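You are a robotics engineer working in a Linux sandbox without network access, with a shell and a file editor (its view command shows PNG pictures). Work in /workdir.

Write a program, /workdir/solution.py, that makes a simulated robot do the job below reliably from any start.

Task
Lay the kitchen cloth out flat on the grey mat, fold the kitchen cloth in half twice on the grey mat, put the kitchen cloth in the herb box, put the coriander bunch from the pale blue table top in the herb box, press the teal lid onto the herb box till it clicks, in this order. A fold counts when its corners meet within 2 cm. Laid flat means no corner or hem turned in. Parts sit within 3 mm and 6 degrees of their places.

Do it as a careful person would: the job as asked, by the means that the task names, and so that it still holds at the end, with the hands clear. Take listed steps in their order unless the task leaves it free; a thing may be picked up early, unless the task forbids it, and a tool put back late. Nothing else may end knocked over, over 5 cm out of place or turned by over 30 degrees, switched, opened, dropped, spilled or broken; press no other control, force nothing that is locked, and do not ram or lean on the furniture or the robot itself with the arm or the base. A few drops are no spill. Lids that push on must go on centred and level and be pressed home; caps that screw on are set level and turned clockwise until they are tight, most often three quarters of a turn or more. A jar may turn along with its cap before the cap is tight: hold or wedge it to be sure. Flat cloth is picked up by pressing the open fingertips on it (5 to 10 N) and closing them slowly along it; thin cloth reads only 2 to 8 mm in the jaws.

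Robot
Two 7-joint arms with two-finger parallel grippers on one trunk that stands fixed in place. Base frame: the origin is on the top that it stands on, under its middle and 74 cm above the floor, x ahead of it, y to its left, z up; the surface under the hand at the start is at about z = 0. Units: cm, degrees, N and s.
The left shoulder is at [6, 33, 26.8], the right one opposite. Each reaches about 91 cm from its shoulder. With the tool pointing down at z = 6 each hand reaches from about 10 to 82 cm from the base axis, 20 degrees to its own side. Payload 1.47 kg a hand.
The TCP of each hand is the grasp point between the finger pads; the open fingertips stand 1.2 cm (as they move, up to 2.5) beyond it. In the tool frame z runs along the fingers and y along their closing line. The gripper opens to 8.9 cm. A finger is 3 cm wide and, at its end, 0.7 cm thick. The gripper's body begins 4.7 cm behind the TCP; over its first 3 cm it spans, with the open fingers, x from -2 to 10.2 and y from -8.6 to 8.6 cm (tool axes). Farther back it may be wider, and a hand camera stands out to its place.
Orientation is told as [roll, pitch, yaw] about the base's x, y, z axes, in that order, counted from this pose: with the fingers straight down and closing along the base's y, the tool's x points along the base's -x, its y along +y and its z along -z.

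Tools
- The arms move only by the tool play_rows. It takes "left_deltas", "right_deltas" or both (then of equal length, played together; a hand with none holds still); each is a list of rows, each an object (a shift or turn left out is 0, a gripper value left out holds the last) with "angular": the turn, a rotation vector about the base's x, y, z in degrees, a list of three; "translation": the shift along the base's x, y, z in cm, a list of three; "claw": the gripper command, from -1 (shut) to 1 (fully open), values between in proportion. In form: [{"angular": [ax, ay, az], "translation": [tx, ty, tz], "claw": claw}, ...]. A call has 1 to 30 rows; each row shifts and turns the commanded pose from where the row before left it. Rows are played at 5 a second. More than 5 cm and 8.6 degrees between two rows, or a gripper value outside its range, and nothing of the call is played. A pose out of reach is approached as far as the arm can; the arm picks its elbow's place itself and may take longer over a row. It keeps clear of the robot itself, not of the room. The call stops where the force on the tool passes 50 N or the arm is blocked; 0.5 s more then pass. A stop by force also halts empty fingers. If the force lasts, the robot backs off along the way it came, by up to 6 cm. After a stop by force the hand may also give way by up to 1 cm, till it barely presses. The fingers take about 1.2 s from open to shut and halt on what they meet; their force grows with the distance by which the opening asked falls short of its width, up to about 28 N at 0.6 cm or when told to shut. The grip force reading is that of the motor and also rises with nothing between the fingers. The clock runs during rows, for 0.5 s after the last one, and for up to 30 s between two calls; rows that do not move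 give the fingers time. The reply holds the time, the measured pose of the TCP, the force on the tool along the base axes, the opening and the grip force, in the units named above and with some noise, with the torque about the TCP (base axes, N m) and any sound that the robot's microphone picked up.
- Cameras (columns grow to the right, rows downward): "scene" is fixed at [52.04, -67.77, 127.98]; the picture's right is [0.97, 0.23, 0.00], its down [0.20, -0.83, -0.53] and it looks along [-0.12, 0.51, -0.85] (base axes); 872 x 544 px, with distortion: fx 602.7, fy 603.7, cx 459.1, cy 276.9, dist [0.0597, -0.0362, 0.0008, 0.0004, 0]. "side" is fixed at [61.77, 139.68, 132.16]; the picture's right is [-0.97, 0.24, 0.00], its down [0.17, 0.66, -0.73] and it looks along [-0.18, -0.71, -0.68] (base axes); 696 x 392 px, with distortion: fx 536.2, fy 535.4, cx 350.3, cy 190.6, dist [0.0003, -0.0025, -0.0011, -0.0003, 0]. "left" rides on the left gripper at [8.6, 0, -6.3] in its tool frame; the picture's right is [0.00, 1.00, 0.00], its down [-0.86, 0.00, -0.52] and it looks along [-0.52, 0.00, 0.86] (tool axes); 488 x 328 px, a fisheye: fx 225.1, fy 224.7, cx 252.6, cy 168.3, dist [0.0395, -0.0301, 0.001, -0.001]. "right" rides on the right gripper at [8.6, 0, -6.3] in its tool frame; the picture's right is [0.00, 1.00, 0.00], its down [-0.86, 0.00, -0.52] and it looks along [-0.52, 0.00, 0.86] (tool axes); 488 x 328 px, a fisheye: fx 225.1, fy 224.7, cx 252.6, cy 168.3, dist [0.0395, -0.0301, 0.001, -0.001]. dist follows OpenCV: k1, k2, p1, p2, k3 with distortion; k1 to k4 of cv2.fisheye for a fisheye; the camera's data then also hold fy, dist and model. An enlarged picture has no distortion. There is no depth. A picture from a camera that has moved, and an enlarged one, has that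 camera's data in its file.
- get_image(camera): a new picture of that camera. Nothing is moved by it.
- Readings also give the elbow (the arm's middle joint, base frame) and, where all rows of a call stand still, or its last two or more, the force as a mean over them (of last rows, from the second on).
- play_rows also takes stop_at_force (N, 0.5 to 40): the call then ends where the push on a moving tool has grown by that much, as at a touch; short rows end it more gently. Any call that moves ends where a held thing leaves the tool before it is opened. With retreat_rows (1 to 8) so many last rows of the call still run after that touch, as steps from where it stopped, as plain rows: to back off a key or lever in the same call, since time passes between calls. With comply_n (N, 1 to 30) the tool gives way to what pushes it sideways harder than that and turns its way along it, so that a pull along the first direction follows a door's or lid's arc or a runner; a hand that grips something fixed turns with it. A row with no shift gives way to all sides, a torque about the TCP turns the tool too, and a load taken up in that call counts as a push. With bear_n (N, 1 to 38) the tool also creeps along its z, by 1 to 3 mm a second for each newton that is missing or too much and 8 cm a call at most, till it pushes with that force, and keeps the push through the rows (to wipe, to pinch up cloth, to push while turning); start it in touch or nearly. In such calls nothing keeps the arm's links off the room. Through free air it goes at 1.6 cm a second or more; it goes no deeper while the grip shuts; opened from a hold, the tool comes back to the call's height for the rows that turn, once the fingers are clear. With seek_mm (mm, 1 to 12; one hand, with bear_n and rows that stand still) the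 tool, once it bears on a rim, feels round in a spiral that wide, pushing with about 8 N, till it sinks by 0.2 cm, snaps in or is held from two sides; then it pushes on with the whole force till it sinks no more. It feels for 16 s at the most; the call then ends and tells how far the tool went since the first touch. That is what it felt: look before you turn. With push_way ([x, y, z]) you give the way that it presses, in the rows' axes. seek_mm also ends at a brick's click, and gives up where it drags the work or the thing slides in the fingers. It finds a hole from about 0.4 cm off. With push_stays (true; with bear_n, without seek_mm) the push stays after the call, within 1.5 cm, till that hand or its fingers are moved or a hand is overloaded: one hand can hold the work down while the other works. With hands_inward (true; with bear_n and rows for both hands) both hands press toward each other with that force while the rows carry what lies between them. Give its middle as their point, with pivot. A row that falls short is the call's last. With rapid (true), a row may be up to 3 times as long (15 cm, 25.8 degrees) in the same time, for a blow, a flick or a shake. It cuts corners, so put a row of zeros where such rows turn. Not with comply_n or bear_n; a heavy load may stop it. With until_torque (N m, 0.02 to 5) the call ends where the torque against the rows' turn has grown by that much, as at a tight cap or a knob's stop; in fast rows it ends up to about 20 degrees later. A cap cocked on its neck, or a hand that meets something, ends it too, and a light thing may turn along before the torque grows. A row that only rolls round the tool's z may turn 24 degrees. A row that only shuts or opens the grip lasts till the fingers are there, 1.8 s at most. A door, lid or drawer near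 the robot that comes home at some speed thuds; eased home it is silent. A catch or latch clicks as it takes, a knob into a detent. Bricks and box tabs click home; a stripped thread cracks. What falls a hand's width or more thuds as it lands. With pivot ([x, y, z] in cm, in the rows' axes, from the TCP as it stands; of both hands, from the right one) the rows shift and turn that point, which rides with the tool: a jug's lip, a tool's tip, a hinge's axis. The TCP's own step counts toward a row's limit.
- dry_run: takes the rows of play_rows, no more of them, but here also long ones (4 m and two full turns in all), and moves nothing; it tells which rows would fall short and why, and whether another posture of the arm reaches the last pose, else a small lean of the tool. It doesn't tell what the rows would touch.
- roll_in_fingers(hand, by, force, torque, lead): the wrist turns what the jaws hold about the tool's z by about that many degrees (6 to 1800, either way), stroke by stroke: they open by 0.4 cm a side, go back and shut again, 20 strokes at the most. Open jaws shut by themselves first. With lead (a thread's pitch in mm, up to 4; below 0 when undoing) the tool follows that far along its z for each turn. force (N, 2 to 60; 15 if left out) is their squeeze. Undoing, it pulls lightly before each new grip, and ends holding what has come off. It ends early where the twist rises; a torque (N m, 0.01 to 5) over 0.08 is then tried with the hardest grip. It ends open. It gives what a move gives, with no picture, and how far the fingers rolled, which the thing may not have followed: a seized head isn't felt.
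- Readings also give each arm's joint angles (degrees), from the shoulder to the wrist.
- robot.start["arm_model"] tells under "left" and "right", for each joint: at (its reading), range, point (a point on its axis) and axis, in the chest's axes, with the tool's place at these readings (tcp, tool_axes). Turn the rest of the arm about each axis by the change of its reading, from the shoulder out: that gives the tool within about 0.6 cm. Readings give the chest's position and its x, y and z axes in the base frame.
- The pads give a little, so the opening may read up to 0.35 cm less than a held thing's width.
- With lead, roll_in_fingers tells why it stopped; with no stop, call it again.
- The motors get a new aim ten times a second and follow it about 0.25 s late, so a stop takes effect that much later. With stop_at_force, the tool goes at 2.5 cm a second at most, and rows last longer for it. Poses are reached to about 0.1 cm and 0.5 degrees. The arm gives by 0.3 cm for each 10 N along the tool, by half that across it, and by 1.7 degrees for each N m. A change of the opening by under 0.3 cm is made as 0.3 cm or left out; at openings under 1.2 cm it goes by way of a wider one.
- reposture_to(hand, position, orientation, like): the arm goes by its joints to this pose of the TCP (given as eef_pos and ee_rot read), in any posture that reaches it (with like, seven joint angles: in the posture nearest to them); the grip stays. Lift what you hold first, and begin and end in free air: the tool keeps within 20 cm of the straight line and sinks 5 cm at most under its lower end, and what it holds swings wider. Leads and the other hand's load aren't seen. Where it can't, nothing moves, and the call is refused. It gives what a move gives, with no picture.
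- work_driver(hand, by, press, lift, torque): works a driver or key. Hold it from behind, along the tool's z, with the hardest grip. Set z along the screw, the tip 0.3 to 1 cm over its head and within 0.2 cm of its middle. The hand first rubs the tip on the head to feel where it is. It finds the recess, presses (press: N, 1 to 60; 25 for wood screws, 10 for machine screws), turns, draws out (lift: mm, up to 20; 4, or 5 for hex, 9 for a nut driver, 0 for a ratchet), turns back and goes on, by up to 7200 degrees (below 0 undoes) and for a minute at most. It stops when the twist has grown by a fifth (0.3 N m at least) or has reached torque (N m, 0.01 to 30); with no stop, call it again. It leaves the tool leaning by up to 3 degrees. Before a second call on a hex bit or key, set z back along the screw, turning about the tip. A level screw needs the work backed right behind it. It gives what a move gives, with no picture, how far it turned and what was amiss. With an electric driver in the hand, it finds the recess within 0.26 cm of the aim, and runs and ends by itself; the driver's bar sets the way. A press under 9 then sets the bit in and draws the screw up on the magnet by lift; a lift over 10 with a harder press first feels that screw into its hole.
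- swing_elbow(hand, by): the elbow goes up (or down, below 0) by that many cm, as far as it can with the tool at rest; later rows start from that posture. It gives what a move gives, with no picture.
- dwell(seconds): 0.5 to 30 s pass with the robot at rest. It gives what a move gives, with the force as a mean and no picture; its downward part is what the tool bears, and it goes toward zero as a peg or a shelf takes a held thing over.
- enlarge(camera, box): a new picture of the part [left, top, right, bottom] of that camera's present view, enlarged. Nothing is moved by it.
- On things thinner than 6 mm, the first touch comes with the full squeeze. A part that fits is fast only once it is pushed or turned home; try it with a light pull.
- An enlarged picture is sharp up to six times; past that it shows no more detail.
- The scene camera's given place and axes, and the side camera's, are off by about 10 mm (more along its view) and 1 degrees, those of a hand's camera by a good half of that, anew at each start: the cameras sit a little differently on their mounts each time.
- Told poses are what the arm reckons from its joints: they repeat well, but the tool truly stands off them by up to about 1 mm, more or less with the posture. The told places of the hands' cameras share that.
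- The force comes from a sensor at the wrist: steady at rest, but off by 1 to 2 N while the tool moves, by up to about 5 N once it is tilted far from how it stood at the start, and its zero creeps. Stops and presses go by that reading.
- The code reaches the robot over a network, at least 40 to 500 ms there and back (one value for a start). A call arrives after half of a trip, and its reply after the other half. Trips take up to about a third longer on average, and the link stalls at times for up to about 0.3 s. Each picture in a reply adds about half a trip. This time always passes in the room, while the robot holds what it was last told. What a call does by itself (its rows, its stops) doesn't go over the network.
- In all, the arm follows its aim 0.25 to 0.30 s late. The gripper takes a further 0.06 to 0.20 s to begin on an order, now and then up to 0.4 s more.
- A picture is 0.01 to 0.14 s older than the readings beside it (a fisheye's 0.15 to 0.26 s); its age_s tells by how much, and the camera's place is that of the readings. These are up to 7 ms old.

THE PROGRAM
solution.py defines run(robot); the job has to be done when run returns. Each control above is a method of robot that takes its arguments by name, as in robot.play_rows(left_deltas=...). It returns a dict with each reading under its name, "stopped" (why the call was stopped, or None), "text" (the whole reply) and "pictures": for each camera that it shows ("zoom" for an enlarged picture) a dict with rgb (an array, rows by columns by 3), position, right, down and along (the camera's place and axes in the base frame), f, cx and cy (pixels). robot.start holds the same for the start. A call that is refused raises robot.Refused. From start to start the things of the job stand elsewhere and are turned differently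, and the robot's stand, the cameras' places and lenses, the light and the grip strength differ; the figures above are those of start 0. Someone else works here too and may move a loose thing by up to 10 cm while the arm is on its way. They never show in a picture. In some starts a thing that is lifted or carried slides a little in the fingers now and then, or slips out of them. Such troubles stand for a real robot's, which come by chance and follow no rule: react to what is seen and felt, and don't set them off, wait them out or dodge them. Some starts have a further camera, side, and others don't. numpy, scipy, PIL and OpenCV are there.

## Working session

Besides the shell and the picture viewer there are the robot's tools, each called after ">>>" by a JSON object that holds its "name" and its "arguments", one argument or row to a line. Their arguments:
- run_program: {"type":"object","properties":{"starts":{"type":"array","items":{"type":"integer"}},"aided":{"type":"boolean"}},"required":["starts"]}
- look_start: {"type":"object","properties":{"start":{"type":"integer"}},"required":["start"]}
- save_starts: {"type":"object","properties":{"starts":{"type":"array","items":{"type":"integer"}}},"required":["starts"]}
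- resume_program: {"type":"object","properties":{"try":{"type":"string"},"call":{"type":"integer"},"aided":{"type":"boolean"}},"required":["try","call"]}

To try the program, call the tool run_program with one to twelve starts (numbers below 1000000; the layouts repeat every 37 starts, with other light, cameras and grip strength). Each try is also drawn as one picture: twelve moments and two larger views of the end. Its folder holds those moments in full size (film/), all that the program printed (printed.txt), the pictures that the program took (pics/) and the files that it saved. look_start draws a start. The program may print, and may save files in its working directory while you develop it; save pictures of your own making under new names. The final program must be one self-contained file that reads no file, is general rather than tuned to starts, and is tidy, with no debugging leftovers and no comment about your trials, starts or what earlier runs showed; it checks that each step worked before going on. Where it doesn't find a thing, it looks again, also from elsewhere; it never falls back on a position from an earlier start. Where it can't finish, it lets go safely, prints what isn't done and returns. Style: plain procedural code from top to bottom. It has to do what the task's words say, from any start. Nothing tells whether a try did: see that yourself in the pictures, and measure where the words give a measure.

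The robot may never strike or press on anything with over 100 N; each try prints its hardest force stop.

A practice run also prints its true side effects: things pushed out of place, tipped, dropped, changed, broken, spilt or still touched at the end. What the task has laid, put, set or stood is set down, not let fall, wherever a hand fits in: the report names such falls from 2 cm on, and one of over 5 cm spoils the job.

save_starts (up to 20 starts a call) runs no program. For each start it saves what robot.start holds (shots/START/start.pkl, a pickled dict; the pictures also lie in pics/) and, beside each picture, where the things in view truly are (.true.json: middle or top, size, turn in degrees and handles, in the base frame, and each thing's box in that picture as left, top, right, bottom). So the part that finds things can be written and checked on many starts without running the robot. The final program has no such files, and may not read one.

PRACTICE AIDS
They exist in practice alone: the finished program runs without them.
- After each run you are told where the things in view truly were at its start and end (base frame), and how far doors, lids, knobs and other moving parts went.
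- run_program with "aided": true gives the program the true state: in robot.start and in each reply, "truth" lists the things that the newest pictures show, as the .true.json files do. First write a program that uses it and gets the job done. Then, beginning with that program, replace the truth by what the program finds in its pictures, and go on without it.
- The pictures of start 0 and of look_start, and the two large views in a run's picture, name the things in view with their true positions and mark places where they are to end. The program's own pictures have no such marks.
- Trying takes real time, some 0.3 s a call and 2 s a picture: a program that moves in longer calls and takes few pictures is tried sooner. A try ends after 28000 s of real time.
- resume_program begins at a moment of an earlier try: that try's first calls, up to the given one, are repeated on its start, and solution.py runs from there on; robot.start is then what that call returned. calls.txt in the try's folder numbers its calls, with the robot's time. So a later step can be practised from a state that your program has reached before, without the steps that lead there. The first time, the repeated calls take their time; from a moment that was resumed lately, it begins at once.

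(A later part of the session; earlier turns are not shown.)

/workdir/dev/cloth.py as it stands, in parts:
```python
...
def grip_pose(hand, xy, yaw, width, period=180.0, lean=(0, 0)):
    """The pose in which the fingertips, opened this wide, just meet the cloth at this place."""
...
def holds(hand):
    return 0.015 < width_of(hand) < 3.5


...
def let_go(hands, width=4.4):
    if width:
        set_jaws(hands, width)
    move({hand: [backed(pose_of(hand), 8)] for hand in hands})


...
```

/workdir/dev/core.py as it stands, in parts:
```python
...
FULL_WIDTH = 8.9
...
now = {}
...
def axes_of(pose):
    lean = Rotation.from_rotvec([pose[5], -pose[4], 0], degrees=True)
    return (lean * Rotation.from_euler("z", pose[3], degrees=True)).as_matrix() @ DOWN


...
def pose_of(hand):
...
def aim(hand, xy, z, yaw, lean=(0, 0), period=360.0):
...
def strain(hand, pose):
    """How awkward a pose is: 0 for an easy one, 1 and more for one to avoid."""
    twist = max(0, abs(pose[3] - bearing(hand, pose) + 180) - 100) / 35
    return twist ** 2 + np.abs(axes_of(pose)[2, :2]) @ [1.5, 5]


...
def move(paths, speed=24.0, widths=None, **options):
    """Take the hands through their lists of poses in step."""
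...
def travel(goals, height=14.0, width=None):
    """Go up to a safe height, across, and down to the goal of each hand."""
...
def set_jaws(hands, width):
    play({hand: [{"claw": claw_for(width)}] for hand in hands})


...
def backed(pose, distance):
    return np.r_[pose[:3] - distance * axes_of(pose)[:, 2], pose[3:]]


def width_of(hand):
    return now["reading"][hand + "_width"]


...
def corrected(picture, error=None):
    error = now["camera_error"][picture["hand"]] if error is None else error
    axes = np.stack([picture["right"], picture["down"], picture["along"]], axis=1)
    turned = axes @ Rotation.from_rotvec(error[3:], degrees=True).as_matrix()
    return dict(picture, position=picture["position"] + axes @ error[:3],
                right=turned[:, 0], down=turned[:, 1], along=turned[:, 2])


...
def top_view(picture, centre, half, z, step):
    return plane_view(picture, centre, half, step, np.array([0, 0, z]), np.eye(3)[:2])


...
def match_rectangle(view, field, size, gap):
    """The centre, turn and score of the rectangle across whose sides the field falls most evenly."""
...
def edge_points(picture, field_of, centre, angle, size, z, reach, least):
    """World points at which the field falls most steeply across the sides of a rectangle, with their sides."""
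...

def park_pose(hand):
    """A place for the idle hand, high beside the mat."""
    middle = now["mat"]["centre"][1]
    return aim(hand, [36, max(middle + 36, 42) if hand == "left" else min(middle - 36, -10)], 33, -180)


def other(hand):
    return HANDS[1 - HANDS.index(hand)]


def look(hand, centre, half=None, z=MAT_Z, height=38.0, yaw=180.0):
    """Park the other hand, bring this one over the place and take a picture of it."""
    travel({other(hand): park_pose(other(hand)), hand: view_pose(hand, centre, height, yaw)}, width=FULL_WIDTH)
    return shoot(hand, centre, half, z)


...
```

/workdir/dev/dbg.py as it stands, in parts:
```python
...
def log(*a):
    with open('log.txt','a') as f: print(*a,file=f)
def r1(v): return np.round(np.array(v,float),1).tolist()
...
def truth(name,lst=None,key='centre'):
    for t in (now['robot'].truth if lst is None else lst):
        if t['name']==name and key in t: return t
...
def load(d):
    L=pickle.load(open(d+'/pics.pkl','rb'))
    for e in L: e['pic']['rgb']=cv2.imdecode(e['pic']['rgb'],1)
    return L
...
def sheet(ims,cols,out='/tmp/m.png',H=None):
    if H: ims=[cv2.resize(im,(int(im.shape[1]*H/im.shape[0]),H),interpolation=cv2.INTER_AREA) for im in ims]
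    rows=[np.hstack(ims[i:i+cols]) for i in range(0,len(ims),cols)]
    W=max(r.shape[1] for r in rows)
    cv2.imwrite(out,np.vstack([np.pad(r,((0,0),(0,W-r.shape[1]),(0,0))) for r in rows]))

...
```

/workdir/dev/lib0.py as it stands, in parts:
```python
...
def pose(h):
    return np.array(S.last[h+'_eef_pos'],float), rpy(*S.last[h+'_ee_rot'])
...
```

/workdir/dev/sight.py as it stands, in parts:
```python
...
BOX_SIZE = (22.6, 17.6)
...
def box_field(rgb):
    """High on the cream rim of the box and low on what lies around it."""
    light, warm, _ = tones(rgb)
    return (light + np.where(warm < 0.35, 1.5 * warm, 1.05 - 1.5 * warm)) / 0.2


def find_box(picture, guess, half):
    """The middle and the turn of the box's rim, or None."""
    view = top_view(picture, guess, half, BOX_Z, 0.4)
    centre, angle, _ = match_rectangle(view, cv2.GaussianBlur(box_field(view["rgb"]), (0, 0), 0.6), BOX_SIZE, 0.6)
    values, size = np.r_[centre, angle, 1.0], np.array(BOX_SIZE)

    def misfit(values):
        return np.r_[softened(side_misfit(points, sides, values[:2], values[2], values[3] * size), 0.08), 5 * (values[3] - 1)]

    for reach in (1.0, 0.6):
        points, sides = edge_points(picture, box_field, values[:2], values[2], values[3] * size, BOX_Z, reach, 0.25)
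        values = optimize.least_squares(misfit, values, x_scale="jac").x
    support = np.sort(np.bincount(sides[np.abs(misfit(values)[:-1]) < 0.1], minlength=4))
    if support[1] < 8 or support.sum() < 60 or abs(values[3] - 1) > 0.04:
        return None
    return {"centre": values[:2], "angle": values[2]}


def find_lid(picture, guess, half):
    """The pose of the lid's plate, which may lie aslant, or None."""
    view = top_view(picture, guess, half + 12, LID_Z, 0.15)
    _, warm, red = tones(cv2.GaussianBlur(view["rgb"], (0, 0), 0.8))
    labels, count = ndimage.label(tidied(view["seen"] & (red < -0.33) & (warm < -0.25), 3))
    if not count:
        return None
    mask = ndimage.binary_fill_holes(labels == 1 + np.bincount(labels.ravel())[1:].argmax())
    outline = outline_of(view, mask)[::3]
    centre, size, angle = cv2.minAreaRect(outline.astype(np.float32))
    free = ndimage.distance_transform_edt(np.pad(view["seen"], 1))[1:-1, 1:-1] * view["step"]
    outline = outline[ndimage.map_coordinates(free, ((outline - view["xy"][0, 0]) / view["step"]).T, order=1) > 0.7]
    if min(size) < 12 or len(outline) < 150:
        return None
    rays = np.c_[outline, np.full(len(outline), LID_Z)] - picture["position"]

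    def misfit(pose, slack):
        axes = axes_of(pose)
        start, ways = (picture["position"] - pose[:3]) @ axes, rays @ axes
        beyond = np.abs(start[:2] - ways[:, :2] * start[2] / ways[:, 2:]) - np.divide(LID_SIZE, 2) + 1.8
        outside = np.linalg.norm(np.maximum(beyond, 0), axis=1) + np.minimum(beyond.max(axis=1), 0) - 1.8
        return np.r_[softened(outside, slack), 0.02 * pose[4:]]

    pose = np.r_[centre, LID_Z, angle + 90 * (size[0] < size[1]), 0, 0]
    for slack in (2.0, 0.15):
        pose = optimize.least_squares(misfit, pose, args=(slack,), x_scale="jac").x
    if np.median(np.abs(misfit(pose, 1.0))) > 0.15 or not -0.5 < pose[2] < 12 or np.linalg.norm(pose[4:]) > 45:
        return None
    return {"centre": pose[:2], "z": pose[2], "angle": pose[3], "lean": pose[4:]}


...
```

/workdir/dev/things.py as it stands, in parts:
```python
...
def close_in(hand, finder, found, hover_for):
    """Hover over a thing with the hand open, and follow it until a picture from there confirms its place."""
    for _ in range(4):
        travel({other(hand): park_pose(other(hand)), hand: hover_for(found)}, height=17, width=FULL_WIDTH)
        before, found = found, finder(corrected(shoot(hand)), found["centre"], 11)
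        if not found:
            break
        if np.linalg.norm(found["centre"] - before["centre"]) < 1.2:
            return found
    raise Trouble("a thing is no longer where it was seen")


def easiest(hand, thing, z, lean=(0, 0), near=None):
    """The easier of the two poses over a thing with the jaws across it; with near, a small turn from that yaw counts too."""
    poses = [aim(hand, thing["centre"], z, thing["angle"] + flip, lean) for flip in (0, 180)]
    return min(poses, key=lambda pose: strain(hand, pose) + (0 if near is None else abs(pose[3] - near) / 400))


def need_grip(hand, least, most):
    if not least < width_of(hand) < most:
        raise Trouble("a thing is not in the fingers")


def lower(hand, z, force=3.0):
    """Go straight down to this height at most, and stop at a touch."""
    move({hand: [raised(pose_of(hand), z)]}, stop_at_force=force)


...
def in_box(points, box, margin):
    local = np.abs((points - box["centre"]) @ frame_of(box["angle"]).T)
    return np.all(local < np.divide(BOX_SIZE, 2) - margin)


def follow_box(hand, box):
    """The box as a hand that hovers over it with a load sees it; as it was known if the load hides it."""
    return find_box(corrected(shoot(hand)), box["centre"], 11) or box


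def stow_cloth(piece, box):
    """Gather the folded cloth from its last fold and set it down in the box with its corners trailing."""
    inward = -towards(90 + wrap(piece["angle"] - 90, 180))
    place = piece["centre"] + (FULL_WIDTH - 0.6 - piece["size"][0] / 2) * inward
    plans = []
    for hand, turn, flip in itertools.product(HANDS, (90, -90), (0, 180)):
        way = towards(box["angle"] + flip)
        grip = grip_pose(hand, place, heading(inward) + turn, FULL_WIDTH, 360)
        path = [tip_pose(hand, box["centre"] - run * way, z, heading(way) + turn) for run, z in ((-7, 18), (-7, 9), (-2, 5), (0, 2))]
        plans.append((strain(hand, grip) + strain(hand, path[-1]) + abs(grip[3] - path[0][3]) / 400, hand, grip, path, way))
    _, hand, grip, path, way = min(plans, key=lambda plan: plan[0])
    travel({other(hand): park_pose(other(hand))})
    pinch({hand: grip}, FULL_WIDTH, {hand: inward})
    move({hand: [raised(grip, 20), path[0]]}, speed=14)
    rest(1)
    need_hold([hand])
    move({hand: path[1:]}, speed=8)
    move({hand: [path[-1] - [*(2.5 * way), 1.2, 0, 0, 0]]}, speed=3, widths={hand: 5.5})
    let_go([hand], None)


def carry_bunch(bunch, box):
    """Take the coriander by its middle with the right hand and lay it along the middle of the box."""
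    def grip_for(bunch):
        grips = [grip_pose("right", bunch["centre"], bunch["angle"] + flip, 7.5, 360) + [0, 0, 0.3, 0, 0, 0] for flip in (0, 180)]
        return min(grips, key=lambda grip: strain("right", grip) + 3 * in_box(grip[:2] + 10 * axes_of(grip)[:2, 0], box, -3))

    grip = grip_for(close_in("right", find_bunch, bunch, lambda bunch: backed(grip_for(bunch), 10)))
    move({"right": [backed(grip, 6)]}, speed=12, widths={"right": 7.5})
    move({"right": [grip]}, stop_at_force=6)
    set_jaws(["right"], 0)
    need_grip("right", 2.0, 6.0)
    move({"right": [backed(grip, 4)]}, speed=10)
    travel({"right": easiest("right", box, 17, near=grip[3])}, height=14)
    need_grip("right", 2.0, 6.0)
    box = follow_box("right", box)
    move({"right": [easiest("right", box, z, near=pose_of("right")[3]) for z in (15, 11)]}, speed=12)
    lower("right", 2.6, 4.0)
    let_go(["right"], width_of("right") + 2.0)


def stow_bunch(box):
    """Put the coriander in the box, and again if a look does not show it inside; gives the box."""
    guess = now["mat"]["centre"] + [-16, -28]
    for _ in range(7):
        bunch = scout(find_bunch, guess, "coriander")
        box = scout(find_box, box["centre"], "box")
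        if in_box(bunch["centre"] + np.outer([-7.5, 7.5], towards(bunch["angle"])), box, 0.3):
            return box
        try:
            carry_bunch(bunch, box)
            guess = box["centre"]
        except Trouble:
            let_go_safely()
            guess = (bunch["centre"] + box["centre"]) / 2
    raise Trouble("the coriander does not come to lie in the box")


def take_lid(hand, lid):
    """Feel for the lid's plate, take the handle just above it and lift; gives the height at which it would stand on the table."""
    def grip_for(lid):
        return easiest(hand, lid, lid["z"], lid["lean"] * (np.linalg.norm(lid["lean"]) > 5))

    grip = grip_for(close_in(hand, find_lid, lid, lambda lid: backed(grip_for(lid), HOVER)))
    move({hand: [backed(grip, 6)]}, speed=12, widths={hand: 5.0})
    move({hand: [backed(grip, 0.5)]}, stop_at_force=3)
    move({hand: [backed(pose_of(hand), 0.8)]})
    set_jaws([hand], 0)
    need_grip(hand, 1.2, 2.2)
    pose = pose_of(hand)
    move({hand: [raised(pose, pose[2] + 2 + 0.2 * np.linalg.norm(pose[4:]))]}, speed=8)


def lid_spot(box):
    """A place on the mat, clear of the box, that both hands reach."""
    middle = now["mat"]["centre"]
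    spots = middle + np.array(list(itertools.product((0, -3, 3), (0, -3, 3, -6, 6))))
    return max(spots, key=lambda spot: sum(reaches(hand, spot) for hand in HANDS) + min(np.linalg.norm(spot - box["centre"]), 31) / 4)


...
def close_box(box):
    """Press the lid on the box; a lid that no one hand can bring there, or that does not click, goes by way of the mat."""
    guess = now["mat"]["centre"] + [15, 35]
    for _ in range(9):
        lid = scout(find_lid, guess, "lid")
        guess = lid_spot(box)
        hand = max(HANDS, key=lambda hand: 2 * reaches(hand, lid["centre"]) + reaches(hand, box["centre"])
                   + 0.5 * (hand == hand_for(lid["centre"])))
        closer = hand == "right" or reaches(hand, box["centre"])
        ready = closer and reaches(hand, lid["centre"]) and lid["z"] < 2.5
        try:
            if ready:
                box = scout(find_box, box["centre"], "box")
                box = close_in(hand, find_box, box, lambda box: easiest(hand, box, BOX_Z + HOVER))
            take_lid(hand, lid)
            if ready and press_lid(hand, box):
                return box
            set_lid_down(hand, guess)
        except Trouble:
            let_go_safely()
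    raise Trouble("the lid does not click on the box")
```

```bash
cd /workdir/dev; python3 - <<'E'
s=open('sight.py').read()
s=s.replace('(red < -0.33) & (warm < -0.25), 3))','(red < -0.33) & (warm - red < 0.35), 3))')
s=s.replace('''    outline = outline[ndimage.map_coordinates(free, ((outline - view["xy"][0, 0]) / view["step"]).T, order=1) > 0.7]
''','''    hull = cv2.convexHull(outline.astype(np.float32))
    outer = np.array([cv2.pointPolygonTest(hull, point.tolist(), True) for point in outline]) < 0.25
    outline = outline[outer & (ndimage.map_coordinates(free, ((outline - view["xy"][0, 0]) / view["step"]).T, order=1) > 0.7)]
''').replace("0.02 * pose[4:]]","0.03 * slack ** 0.5 * pose[4:]]").replace("for slack in (2.0, 0.15):","for slack in (2.0, 0.5, 0.15):")
s=s.replace("if support[1] < 8 or support.sum() < 60","if support[0] < 5 or support.sum() < 75")
open('sight.py','w').write(s)
s=open('core.py').read()
s=s.replace('''def park_pose(hand):
    """A place for the idle hand, high beside the mat."""
    middle = now["mat"]["centre"][1]
    return aim(hand, [36, max(middle + 36, 42) if hand == "left" else min(middle - 36, -10)], 33, -180)
''','''def park_pose(hand, work=None):
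    """A place for the idle hand, high beside the mat and clear of where the other one works."""
    middle = now["mat"]["centre"][1]
    work = middle if work is None else work[1]
    return aim(hand, [36, max(middle + 36, 42) if hand == "left" else min(middle - 36, work - 36, -10)], 33, -180)
''')
s=s.replace("travel({other(hand): park_pose(other(hand)), hand: view_pose","travel({other(hand): park_pose(other(hand), centre), hand: view_pose")
open('core.py','w').write(s)
s=open('things.py').read()
s=s.replace('''travel({other(hand): park_pose(other(hand)), hand: hover_for(found)}, height=17, width=FULL_WIDTH)''','''hover = hover_for(found)
        hover[:3] += 3 * axes_of(hover)[:, 0]
        travel({other(hand): park_pose(other(hand), found["centre"]), hand: hover}, height=17, width=FULL_WIDTH)''')
a=s.index('def follow_box'); b=s.index('def stow_cloth'); s=s[:a]+s[b:]
a=s.index('def carry_bunch'); b=s.index('def stow_bunch')
s=s[:a]+'''def carry_bunch(bunch, box):
    """Take the coriander by its middle with the right hand and lay it along the middle of the box."""
    def grip_for(bunch):
        grips = [grip_pose("right", bunch["centre"], bunch["angle"] + flip, 5.5, 360) for flip in (0, 180)]
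        return min(grips, key=lambda grip: strain("right", grip) + 3 * in_box(grip[:2] + 10 * axes_of(grip)[:2, 0], box, -3))

    if in_box(bunch["centre"], box, -3):
        grip = grip_for(bunch) + [0, 0, 3, 0, 0, 0]
        travel({"right": backed(grip, 10)}, height=17, width=FULL_WIDTH)
    else:
        grip = grip_for(close_in("right", find_bunch, bunch, lambda bunch: backed(grip_for(bunch), 10)))
    across = axes_of(grip)[:, 1]
    wide = grip + np.r_[across * np.clip(4 * across[2], -1, 1), 0, 0, 0]
    move({"right": [backed(wide, 6)]}, speed=12, widths={"right": 7.5})
    move({"right": [wide]}, stop_at_force=6)
    move({"right": [pose_of("right") + grip - wide]}, speed=2.5, widths={"right": 5.5})
    set_jaws(["right"], 0)
    need_grip("right", 2.0, 6.0)
    move({"right": [backed(pose_of("right"), 4)]}, speed=10)
    need_grip("right", 2.0, 6.0)
    travel({"right": easiest("right", box, 11, near=grip[3])}, height=14)
    need_grip("right", 2.0, 6.0)
    lower("right", 2.6, 4.0)
    let_go(["right"], width_of("right") + 2.0)


'''+s[b:]
s=s.replace('''        guess = lid_spot(box)
''','''        guess = lid["centre"]
''').replace('''            take_lid(hand, lid)
''','''            take_lid(hand, lid)
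            guess = lid_spot(box)
''')
open('things.py','w').write(s)
s=open('cloth.py').read()
s=s.replace("    return 0.015 < width_of(hand) < 3.5",'    return width_of(hand) > 0.015 and now["reading"][hand + "_gripper_force"] > 8')
open('cloth.py','w').write(s)
E
grep -h " g[0-9]" /workdir/runs/126_start66/log.txt | sed 's/.*\(w[0-9.]* g[0-9.]*\).*/\1/' | sort | uniq -c | sort -k2 | awk '{printf "%s %s; ",$2,$3}'; echo
cat > vtest.py <<'E'
from dbg import *
from sight import *
import glob,sys
what=sys.argv[1]; tags=sys.argv[2].split(',')
name={'box':'herb box','lid':'herb box lid','bunch':'coriander bunch'}[what]
for d in sorted(sum([glob.glob(f'/workdir/runs/{q}_start*') for q in sys.argv[3].split('+')],[])):
    out=[]; L=open(d+'/log.txt').read().split('\n'); n=0; want=set()
    for l in L:
        if l[:1].isdigit(): n=int(l.split()[0])
        if l.startswith('FIND '+name+' {') or l.startswith('FIND '+name+' None'): want.add(n)
    for e in load(d):
        if e['n'] not in want: continue
        p=dict(e['pic'],hand=e['camera']); p=corrected(p,e['err'][e['camera']])
        t=truth(name,e['truth'] or [])
        if not t or np.linalg.norm(p['position'][:2]-t['centre'][:2])>20: continue
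        c=np.array(t['centre'][:2])
        r={'box':find_box,'lid':find_lid,'bunch':find_bunch}[what](p,c+np.random.randn(2),14)
        out.append('%d:MISS'%e['n'] if r is None else '%.2f'%np.linalg.norm(r['centre']-c)+('/%.0f'%np.linalg.norm(r['lean']) if what=='lid' else ''))
    if out: print(d[-7:],' '.join(out))
E
python3 vtest.py lid x 126; python3 vtest.py box x 126
```

```text
w1.61 g25.2; w1.61 g25.4; w1.61 g25.5; w1.61 g25.6; w1.61 g25.7; w1.61 g25.8; w1.61 g25.9; w1.61 g26.0; w1.61 g26.1; w1.61 g26.2; w1.61 g26.3; w1.61 g26.4; w4.21 g24.9; w4.39 g24.1; w4.39 g24.4; w4.39 g24.6; w4.97 g0.1; w4.99 g0.0; w4.99 g0.1; w4.99 g0.4; w5.04 g0.0; w5.04 g0.1; w6.16 g0.0; w6.16 g0.1; w7.47 g0.0; w7.47 g0.1; w8.88 g0.0; w8.88 g0.1; w8.88 g0.2; w8.88 g0.3; 
start37 0.24/1 0.29/1 0.20/1 0.29/0 0.25/1 0.31/0 0.20/1 0.27/0 0.38/2 0.34/0 0.24/1 0.33/0 0.35/1 0.33/1 0.18/1 0.06/0
start40 0.28/1 0.24/0 0.18/4 0.40/1
start44 0.12/4 0.13/3 0.12/3 0.08/2 0.18/3 0.13/3 0.21/3 0.09/3 0.45/3
start53 0.11/1 0.21/1 0.07/1 0.15/1 0.19/1 0.17/1 0.19/1 0.19/1 0.15/1
start59 0.19/0 0.07/1
start65 0.21/1 0.25/1 0.15/1 0.17/1 0.15/1 0.20/1 0.18/1 0.22/2 0.17/1
start66 0.28/1 0.23/1 0.39/3 0.23/1 0.31/3 0.22/1 0.30/2 0.20/1 0.31/2 0.39/0
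start68 0.16/1 0.16/1 0.09/1 0.18/1 0.13/1 0.14/1 0.05/1 0.13/1 0.12/1 0.15/1 0.09/2 0.10/1
start71 0.15/0 0.14/0 0.17/0 0.18/0 0.16/0 0.16/0 0.17/0 0.20/0 0.18/0
start37 0.04 0.04 30:MISS 0.03 48:MISS 0.06 0.05 0.13
start40 0.26 0.24 30:MISS 0.23 0.25 0.25 0.27 0.08 0.30 0.27 0.13 0.05 0.08
start44 0.14 0.28 0.11 0.15 53:MISS 0.11 0.12 0.23 0.11 0.12 0.14 0.10 0.18 0.12 0.12
start52 0.33 0.29 30:MISS 0.33 0.22 0.21 0.26 0.27 0.29
start53 0.27 0.22 30:MISS 0.28 0.30 0.31 0.31 0.31 0.36 0.31 0.32 0.32 0.39
start56 0.21 0.18 30:MISS 0.15 0.15 0.16 0.14 0.16 0.15
start59 0.13 0.24 30:MISS 0.21 0.17 0.13 46:MISS 0.20
start60 0.33 0.33 0.20 0.15 55:MISS 0.34 0.42 90:MISS 0.28 0.33 0.30 0.27
start65 0.18 0.35 30:MISS 0.24 0.24 0.28 0.22 0.30 0.23 0.24 0.28 0.23 0.24
start66 0.24 0.27 30:MISS 0.21 0.21 0.18 0.16 0.08 0.25 0.23 0.19 0.25
start68 0.25 0.27 30:MISS 0.27 0.25 0.24
start71 0.30 0.31 30:MISS 0.29 0.29 0.30 74:MISS 0.33 0.36 0.31 0.30 0.40 0.30 0.31 0.38 0.43 0.38
```

```bash
cd /workdir/dev; sed -i 's/np.linalg.norm(lid\["lean"\]) > 5/np.linalg.norm(lid["lean"]) > 7/' things.py; cp tb.py ../solution.py
```

```text
(no output)
```

>>> {"name": "run_program", "arguments": {
  "starts": [44,52,56,60,65,70],
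  "aided": true
}}

```text
start 44: the program ran to its end; ended at 171 s after 89 calls; force stops 0; side effects: none; picture: runs/127_start44/film.png
truly, at the start (base frame, cm): kitchen cloth middle [26.1, 52.9, 2.0], its own corners [[21.8, 42.9, 0.1], [29.7, 44.0, 0.1], [29.2, 59.6, 0.3], [19.7, 53.5, 0.1]], 25% lying open; grey mat top [36.4, 18.0, 0.3], turned -90.0 degrees; herb box top [50.6, -16.9, 0.4], turned -103.0 degrees; coriander bunch middle [11.2, -21.9, 1.7], turned -9.0 degrees; herb box middle [50.6, -16.9, 3.5], turned -103.0 degrees; herb box lid middle [52.8, 49.7, 1.8], turned -168.0 degrees; rack post middle [40.4, -35.0, 10.1], turned -90.0 degrees; rack post middle [34.4, -35.0, 10.1], turned -90.0 degrees
truly, at the end (base frame, cm): kitchen cloth middle [26.1, 52.9, 2.0], its own corners [[21.8, 42.9, 0.1], [29.7, 44.0, 0.1], [29.2, 59.6, 0.3], [19.7, 53.5, 0.1]], 25% lying open; grey mat top [36.4, 18.0, 0.3], turned -90.0 degrees; herb box top [50.9, -17.2, 0.4], turned -103.0 degrees; coriander bunch middle [50.6, -16.8, 2.1], turned 68.0 degrees; herb box middle [50.9, -17.2, 3.5], turned -103.0 degrees; herb box lid middle [50.9, -17.2, 8.1], turned 77.0 degrees; rack post middle [40.4, -35.0, 10.1], turned -90.0 degrees; rack post middle [34.4, -35.0, 10.1], turned -90.0 degrees; rack post middle [28.4, -35.0, 10.1], turned -90.0 degrees; rack post middle [22.4, -35.0, 10.1], turned -90.0 degrees; post holder middle [31.4, -35.0, 1.8], turned -90.0 degrees; yellow basket middle [33.4, -49.5, 3.1], turned 0.0 degrees
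carry bunch [0.1, 0.6] z 1.7 tilt 0 0.0 z5.5 IN takel TROUBLE(the arms are in each other's way) z4.5 takel TROUBLE(a thing is not in the fingers) takel z10.6 press True 8.1 t 170.9 calls 89

start 52: the program ran to its end; ended at 193 s after 91 calls; force stops 0; side effects: none; picture: runs/127_start52/film.png
truly, at the start (base frame, cm): kitchen cloth middle [26.5, 73.0, 2.0], its own corners [[24.8, 63.5, 0.1], [32.1, 67.5, 0.1], [25.7, 79.1, 2.8], [14.5, 72.5, 0.1]], 27% lying open; grey mat top [36.4, 38.0, 0.3], turned -90.0 degrees; herb box top [47.8, 2.5, 0.4], turned 92.0 degrees; coriander bunch middle [18.7, 14.0, 1.7], turned 65.0 degrees; herb box middle [47.8, 2.5, 3.5], turned 92.0 degrees; herb box lid middle [56.7, 67.4, 1.8], turned 150.0 degrees; rack post middle [40.4, -15.0, 10.1], turned -90.0 degrees; rack post middle [34.4, -15.0, 10.1], turned -90.0 degrees; rack post middle [28.4, -15.0, 10.1], turned -90.0 degrees; rack post middle [22.4, -15.0, 10.1], turned -90.0 degrees; post holder middle [31.4, -15.0, 1.8], turned -90.0 degrees
truly, at the end (base frame, cm): kitchen cloth middle [26.5, 73.0, 2.0], its own corners [[24.8, 63.5, 0.1], [32.1, 67.5, 0.1], [25.7, 79.1, 2.8], [14.5, 72.5, 0.1]], 27% lying open; grey mat top [36.4, 38.0, 0.3], turned -90.0 degrees; herb box top [47.8, 2.4, 0.4], turned 92.0 degrees; coriander bunch middle [47.7, 2.8, 2.1], turned 91.0 degrees; herb box middle [47.8, 2.4, 3.5], turned 92.0 degrees; herb box lid middle [56.7, 67.4, 1.8], turned 150.0 degrees; rack post middle [40.4, -15.0, 10.1], turned -90.0 degrees; rack post middle [34.4, -15.0, 10.1], turned -90.0 degrees; rack post middle [28.4, -15.0, 10.1], turned -90.0 degrees; post holder middle [31.4, -15.0, 1.8], turned -90.0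 degrees; yellow basket middle [33.4, -29.5, 3.1], turned 0.0 degrees; rack post middle [22.4, -15.0, 10.1], turned -90.0 degrees; post cap middle [42.1, -43.0, 0.9], turned -90.0 degrees; post cap middle [47.7, -43.0, 0.9], turned -90.0 degrees; green basket middle [27.4, -55.0, 3.1], turned -90.0 degrees
carry z2.8 IN box:None TROUBLE(a thing is no longer where it was seen) box:None TROUBLE(a thing is no longer where it was seen) box:None TROUBLE(a thing is no longer where it was seen) box:None TROUBLE(a thing is no longer where it was seen) box:None TROUBLE(a thing is no longer where it was seen) box:None TROUBLE(a thing is no longer where it was seen) box:None TROUBLE(a thing is no longer where it was seen) box:None TROUBLE(a thing is no longer where it was seen) box:None TROUBLE(a thing is no longer where it was seen) EXC Trouble('the lid does not click on the box') t 193.2 calls 91

start 56: the program ran to its end; ended at 187 s after 89 calls; force stops 0; side effects: none; picture: runs/127_start56/film.png
truly, at the start (base frame, cm): kitchen cloth middle [29.2, 33.0, 2.1], its own corners [[23.4, 24.8, 0.1], [32.8, 23.0, 0.1], [30.0, 40.4, 0.1], [19.6, 43.3, 1.2]], 30% lying open; grey mat top [36.4, -2.0, 0.3], turned -90.0 degrees; herb box top [43.3, -36.5, 0.4], turned -83.0 degrees; coriander bunch middle [16.4, -20.6, 1.7], turned 89.0 degrees; herb box middle [43.3, -36.5, 3.5], turned -83.0 degrees; herb box lid middle [54.3, 32.2, 1.8], turned -179.0 degrees; rack post middle [40.4, -55.0, 10.1], turned -90.0 degrees; rack post middle [34.4, -55.0, 10.1], turned -90.0 degrees; rack post middle [28.4, -55.0, 10.1], turned -90.0 degrees; rack post middle [22.4, -55.0, 10.1], turned -90.0 degrees
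truly, at the end (base frame, cm): kitchen cloth middle [29.2, 33.0, 2.1], its own corners [[23.4, 24.8, 0.1], [32.8, 23.0, 0.1], [30.0, 40.4, 0.1], [19.6, 43.3, 1.2]], 30% lying open; grey mat top [36.4, -2.0, 0.3], turned -90.0 degrees; herb box top [43.6, -36.8, 0.4], turned -83.0 degrees; coriander bunch middle [42.7, -36.1, 2.3], turned 97.0 degrees; herb box middle [43.6, -36.8, 3.5], turned -83.0 degrees; herb box lid middle [43.6, -36.8, 8.1], turned 97.0 degrees; rack post middle [34.4, -55.0, 10.1], turned -90.0 degrees; rack post middle [40.4, -55.0, 10.1], turned -90.0 degrees; rack post middle [28.4, -55.0, 10.1], turned -90.0 degrees; rack post middle [22.4, -55.0, 10.1], turned -90.0 degrees; post holder middle [31.4, -55.0, 1.8], turned -90.0 degrees; yellow basket middle [33.4, -69.5, 3.1], turned 0.0 degrees
carry bunch [0.3, -1.0] z 1.7 tilt 0 0.0 z6.0 bunch [0.2, -0.2] z 2.3 tilt 36 0.0 IN takel z4.5 taker TROUBLE(a thing is not in the fingers) box [0.1, -0.5] z 3.5 tilt 0 0.0 taker z10.8 press True 8.1 t 186.5 calls 89

start 60: the program ran to its end; ended at 246 s after 131 calls; force stops 0; side effects: none; picture: runs/127_start60/film.png
truly, at the start (base frame, cm): kitchen cloth middle [22.6, 53.2, 1.9], its own corners [[17.1, 44.5, 0.1], [24.9, 44.2, 0.1], [27.3, 60.6, 0.1], [13.5, 55.5, 0.1]], 27% lying open; grey mat top [36.4, 18.0, 0.3], turned -90.0 degrees; herb box top [37.6, -17.7, 0.4], turned 87.0 degrees; coriander bunch middle [12.3, -20.4, 1.7], turned 3.0 degrees; herb box middle [37.6, -17.7, 3.5], turned 87.0 degrees; herb box lid middle [57.1, 51.3, 1.8], turned -32.0 degrees
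truly, at the end (base frame, cm): kitchen cloth middle [22.6, 53.2, 1.9], its own corners [[17.1, 44.5, 0.1], [24.9, 44.2, 0.1], [27.3, 60.6, 0.1], [13.5, 55.5, 0.1]], 27% lying open; grey mat top [36.4, 18.0, 0.3], turned -90.0 degrees; herb box top [37.6, -17.7, 0.4], turned 87.0 degrees; coriander bunch middle [37.3, -16.4, 2.1], turned 87.0 degrees; herb box middle [37.6, -17.7, 3.5], turned 87.0 degrees; herb box lid middle [57.1, 51.3, 1.8], turned -32.0 degrees; rack post middle [34.4, -35.0, 10.1], turned -90.0 degrees; rack post middle [40.4, -35.0, 10.1], turned -90.0 degrees; rack post middle [28.4, -35.0, 10.1], turned -90.0 degrees; rack post middle [22.4, -35.0, 10.1], turned -90.0 degrees; post holder middle [31.4, -35.0, 1.8], turned -90.0 degrees; yellow basket middle [33.4, -49.5, 3.1], turned 0.0 degrees; post cap middle [42.1, -63.0, 0.9], turned -90.0 degrees; post cap middle [47.7, -63.0, 0.9], turned -90.0 degrees; green basket middle [27.4, -75.0, 3.1], turned -90.0 degrees
carry bunch [-0.6, 0.5] z 1.7 tilt 0 0.0 TROUBLE(a thing is not in the fingers) carry bunch [-0.8, 0.3] z 1.7 tilt 0 0.0 TROUBLE(a thing is not in the fingers) carry bunch [-0.9, 0.1] z 1.7 tilt 0 0.0 TROUBLE(a thing is not in the fingers) carry bunch [-1.0, -0.1] z 1.7 tilt 0 0.0 z6.6 IN box:None TROUBLE(a thing is no longer where it was seen) box:None TROUBLE(a thing is no longer where it was seen) box:None TROUBLE(a thing is no longer where it was seen) box:None TROUBLE(a thing is no longer where it was seen) box:None TROUBLE(a thing is no longer where it was seen) box:None TROUBLE(a thing is no longer where it was seen) box:None TROUBLE(a thing is no longer where it was seen) box:None TROUBLE(a thing is no longer where it was seen) box:None TROUBLE(a thing is no longer where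 it was seen) EXC Trouble('the lid does not click on the box') t 245.7 calls 131

start 65: the program ran to its end; ended at 347 s after 182 calls; force stops 0; side effects: none; picture: runs/127_start65/film.png
truly, at the start (base frame, cm): kitchen cloth middle [28.6, 59.2, 1.9], its own corners [[24.2, 50.6, 1.0], [31.8, 51.8, 0.1], [31.6, 67.6, 0.3], [18.4, 69.4, 1.4]], 25% lying open; grey mat top [36.4, 28.0, 0.3], turned -90.0 degrees; herb box top [46.8, -7.1, 0.4], turned -160.0 degrees; coriander bunch middle [25.7, -8.5, 1.7], turned 117.0 degrees; herb box middle [46.8, -7.1, 3.5], turned -160.0 degrees; herb box lid middle [56.0, 64.6, 1.8], turned 32.0 degrees; rack post middle [40.4, -25.0, 10.1], turned -90.0 degrees; rack post middle [34.4, -25.0, 10.1], turned -90.0 degrees; rack post middle [28.4, -25.0, 10.1], turned -90.0 degrees; rack post middle [22.4, -25.0, 10.1], turned -90.0 degrees
truly, at the end (base frame, cm): kitchen cloth middle [28.6, 59.2, 1.9], its own corners [[24.2, 50.6, 1.0], [31.8, 51.8, 0.1], [31.6, 67.6, 0.3], [18.4, 69.4, 1.4]], 25% lying open; grey mat top [36.4, 28.0, 0.3], turned -90.0 degrees; herb box top [46.9, -7.1, 0.4], turned -160.0 degrees; coriander bunch middle [47.2, -6.8, 2.1], turned 19.0 degrees; herb box middle [46.9, -7.1, 3.5], turned -160.0 degrees; herb box lid middle [36.8, 25.3, 2.1], turned 17.0 degrees; rack post middle [34.4, -25.0, 10.1], turned -90.0 degrees; rack post middle [40.4, -25.0, 10.1], turned -90.0 degrees; rack post middle [28.4, -25.0, 10.1], turned -90.0 degrees; rack post middle [22.4, -25.0, 10.1], turned -90.0 degrees; post holder middle [31.4, -25.0, 1.8], turned -90.0 degrees; yellow basket middle [33.4, -39.5, 3.1], turned 0.0 degrees
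carry z2.8 IN takel TROUBLE(the arms are in each other's way) z4.4 takel TROUBLE(the arms are in each other's way) z4.4 takel TROUBLE(the arms are in each other's way) z4.4 takel TROUBLE(the arms are in each other's way) z4.4 takel TROUBLE(the arms are in each other's way) z4.5 takel TROUBLE(the arms are in each other's way) z4.4 takel TROUBLE(the arms are in each other's way) z4.4 takel TROUBLE(the arms are in each other's way) z4.4 takel TROUBLE(the arms are in each other's way) z4.4 EXC Trouble('the lid does not click on the box') t 347.3 calls 182

start 70: the program ran to its end; ended at 96 s after 51 calls; force stops 0; side effects: hb dhania was dropped, not set down; coriander bunch was let fall 7 cm into its place; picture: runs/127_start70/film.png
truly, at the start (base frame, cm): kitchen cloth middle [23.8, 43.2, 2.1], its own corners [[21.0, 33.7, 0.4], [28.9, 36.1, 0.1], [23.7, 49.8, 0.3], [13.6, 42.5, 0.1]], 24% lying open; grey mat top [36.4, 8.0, 0.3], turned -90.0 degrees; herb box top [41.0, -27.8, 0.4], turned -178.0 degrees; coriander bunch middle [13.4, -22.8, 1.7], turned 174.0 degrees; herb box middle [41.0, -27.8, 3.5], turned -178.0 degrees; herb box lid middle [54.7, 45.2, 1.8], turned -111.0 degrees
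truly, at the end (base frame, cm): kitchen cloth middle [23.8, 43.2, 2.1], its own corners [[21.0, 33.7, 0.4], [28.9, 36.1, 0.1], [23.7, 49.8, 0.3], [13.6, 42.5, 0.1]], 24% lying open; grey mat top [36.4, 8.0, 0.3], turned -90.0 degrees; herb box top [41.0, -27.8, 0.4], turned -178.0 degrees; coriander bunch middle [41.5, 44.8, 1.9], turned -93.0 degrees; herb box middle [41.0, -27.8, 3.5], turned -178.0 degrees; herb box lid middle [54.7, 45.2, 1.8], turned -111.0 degrees
box:None box:None box [2.7, 69.7] z 3.5 tilt 0 0.0 box [1.1, 69.5] z 3.5 tilt 0 0.0 carry z10.6 bunch [0.6, -0.2] z 1.9 tilt 36 0.0 box:None carry bunch [0.2, -0.3] z 1.9 tilt 36 0.0 TROUBLE(a thing is not in the fingers) EXC Clash("the arms are in each other's way") t 96.2 calls 51
```

```bash
cd /workdir; cat > dev/pick.py <<'E'
import sys; sys.path.insert(0,'/workdir/dev')
from dbg import *
# pick.py H cols run/start:n,n ...   (n = call number, or a NOTE prefix = the first such)
ims=[]
for a in sys.argv[3:]:
    rs,ns=a.split(':',1); r,s=rs.split('/'); d=f'/workdir/runs/{r}_start{s}'; want=[]
    for q in ns.split(','):
        if q.isdigit(): want.append(int(q)); continue
        n=0
        for l in open(d+'/log.txt'):
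            if l[:1].isdigit(): n=int(l.split()[0])
            if l.startswith('NOTE '+q): want.append(n); break
    for e in load(d):
        if e['n'] in want:
            im=np.ascontiguousarray(e['pic']['rgb'][:,:,::-1]); k=int(sys.argv[1])/im.shape[0]; im=cv2.resize(im,None,fx=k,fy=k,interpolation=cv2.INTER_AREA if k<1 else cv2.INTER_CUBIC)
            cv2.putText(im,f"{s} {e['n']}",(3,14),0,.5,(0,255,255),1); ims.append(im)
sheet(ims,int(sys.argv[2]),H=int(sys.argv[1]))
E
python3 dev/pick.py 300 4 127/52:box:None 127/60:box:None,24 "127/70:18,20,22,24,26"; sed -n '/NOTE carry/,/NOTE TROUBLE/p' runs/127_start60/log.txt | grep -v "cloth \[\|^FIND" | cut -c1-150 | sed -n '4,22p'
```

```text
     l n7 [36.0, 54.0, 33.0] [0, 0, 180] F[0.2, 0.0, 0.0] w8.88 g0.1 q[-36, -22, 0, 122, 0, 80, -35] e55.88
     r n7 [17.6, -14.5, 11.5] [27, -16, -177] F[0.1, 0.2, 0.4] w8.88 g0.0 q[17, -16, 43, 149, 7, 74, 45] e55.98
24 get_image w84 right bunch
NOTE bunch [-0.6, 0.5] z 1.7 tilt 0 0.0
25 play_rows w86 t52.5 
     r n3 [13.6, -17.2, 9.2] [24, -18, -169] F[0.1, 0.1, 0.0] w7.48 g0.0 q[24, -24, 42, 159, 14, 70, 37] e55.11
26 play_rows w88 t55.5 stop_at_force=6
     r n2 [12.4, -19.8, 4.0] [24, -18, -169] F[-0.2, -0.2, 0.2] w7.48 g0.0 q[24, -18, 46, 167, 14, 58, 39] e55.8
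27 play_rows w90 t56.7 
     r n3 [12.1, -18.9, 3.7] [24, -18, -169] F[0.0, -0.2, 0.2] w5.48 g0.1 q[23, -15, 47, 166, 13, 56, 41] e55.98
28 play_rows w93 t58.6 
     r n1 [12.1, -18.9, 3.8] [25, -18, -169] F[-0.1, 0.2, 3.8] w4.16 g26.1 q[23, -15, 47, 165, 13, 57, 41] e55.98
29 play_rows w95 t59.6 
     r n3 [12.7, -17.4, 6.5] [24, -18, -169] F[-0.2, 0.1, 0.3] w1.48 g1.4 q[24, -19, 45, 162, 14, 64, 40] e55.71
     STOP stopped in row 3 (right hand): the held thing left the tool; the commanded pose is now the measured one
30 play_rows w96 t60.4 
     r n1 [12.9, -17.1, 7.3] [24, -18, -169] F[0.4, 0.0, 0.0] w0.0 g21.9 q[24, -20, 44, 160, 14, 66, 40] e55.59
NOTE TROUBLE(a thing is not in the fingers)
NOTE carry
```

View /tmp/m.png

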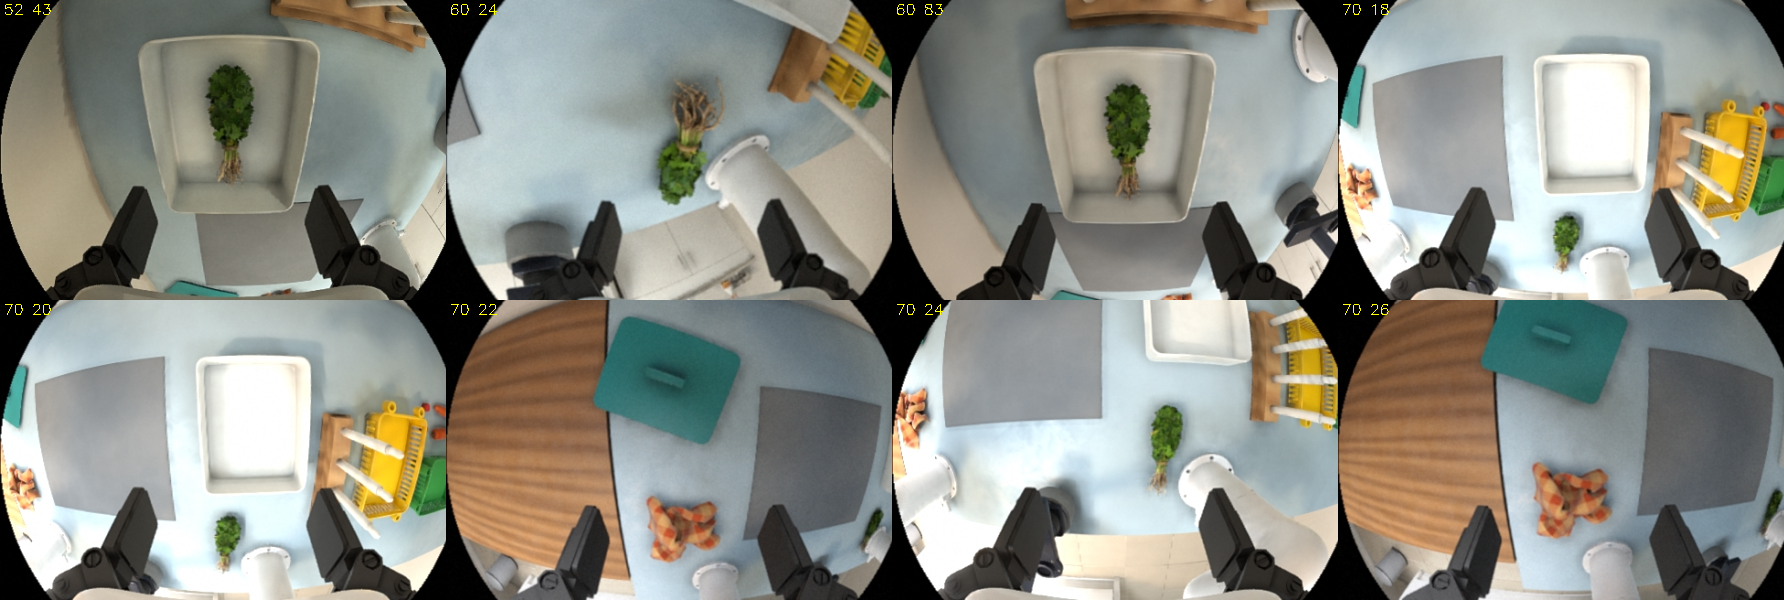

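```bash
cd /workdir/dev; cat > /tmp/b.py <<'E'
import sys; sys.path.insert(0,'/workdir/dev')
from dbg import *
import sight
from sight import *
ims=[]
for s,n,g in ((52,43,None),(60,83,None),(70,18,None),(70,20,None),(70,22,[43.7,42])):
    e=[e for e in load(f'/workdir/runs/127_start{s}') if e['n']==n][0]
    p=corrected(dict(e['pic'],hand=e['camera']),e['err'][e['camera']]); t=truth('herb box',e['truth'])
    c=np.array(g or t['centre'][:2])
    view=top_view(p,c,18,7,.4); r=match_rectangle(view,cv2.GaussianBlur(box_field(view['rgb']),(0,0),.6),BOX_SIZE,.6); print(r1(r[0]-c),r[1:],t and t['yaw'])
    pts,sides=edge_points(p,box_field,r[0],r[1],np.array(BOX_SIZE),7,1.0,.25); print(np.bincount(sides,minlength=4))
    v=top_view(p,c,16,7,.1); f=box_field(v['rgb']); f=np.clip((f-np.median(f))*50+128,0,255).astype(np.uint8); im=np.dstack([f]*3); im[~v['seen']]//=3
    for q in pts: cv2.circle(im,tuple(int(x) for x in ((q[:2]-v['xy'][0,0])/.1)[::-1]),1,(0,0,255),-1)
    ims.append(im)
sheet(ims,5)
E
python3 /tmp/b.py
```

```text
[-0.0, -0.0] (93.0, 0.844150185585022) 92.0
[26 32 26 31]
[-0.4, -0.0] (87.0, 0.6164813041687012) 87.0
[26 27 26 30]
[-0.4, -0.0] (3.0, 0.8080812692642212) -178.0
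[26 36 26 36]
[1.6, 2.0] (90.0, 0.7221286296844482) -178.0
[26 30 26 33]
[-0.0, -0.0] (93.0, 0.6051528453826904) -178.0
[26 26 26 35]
```

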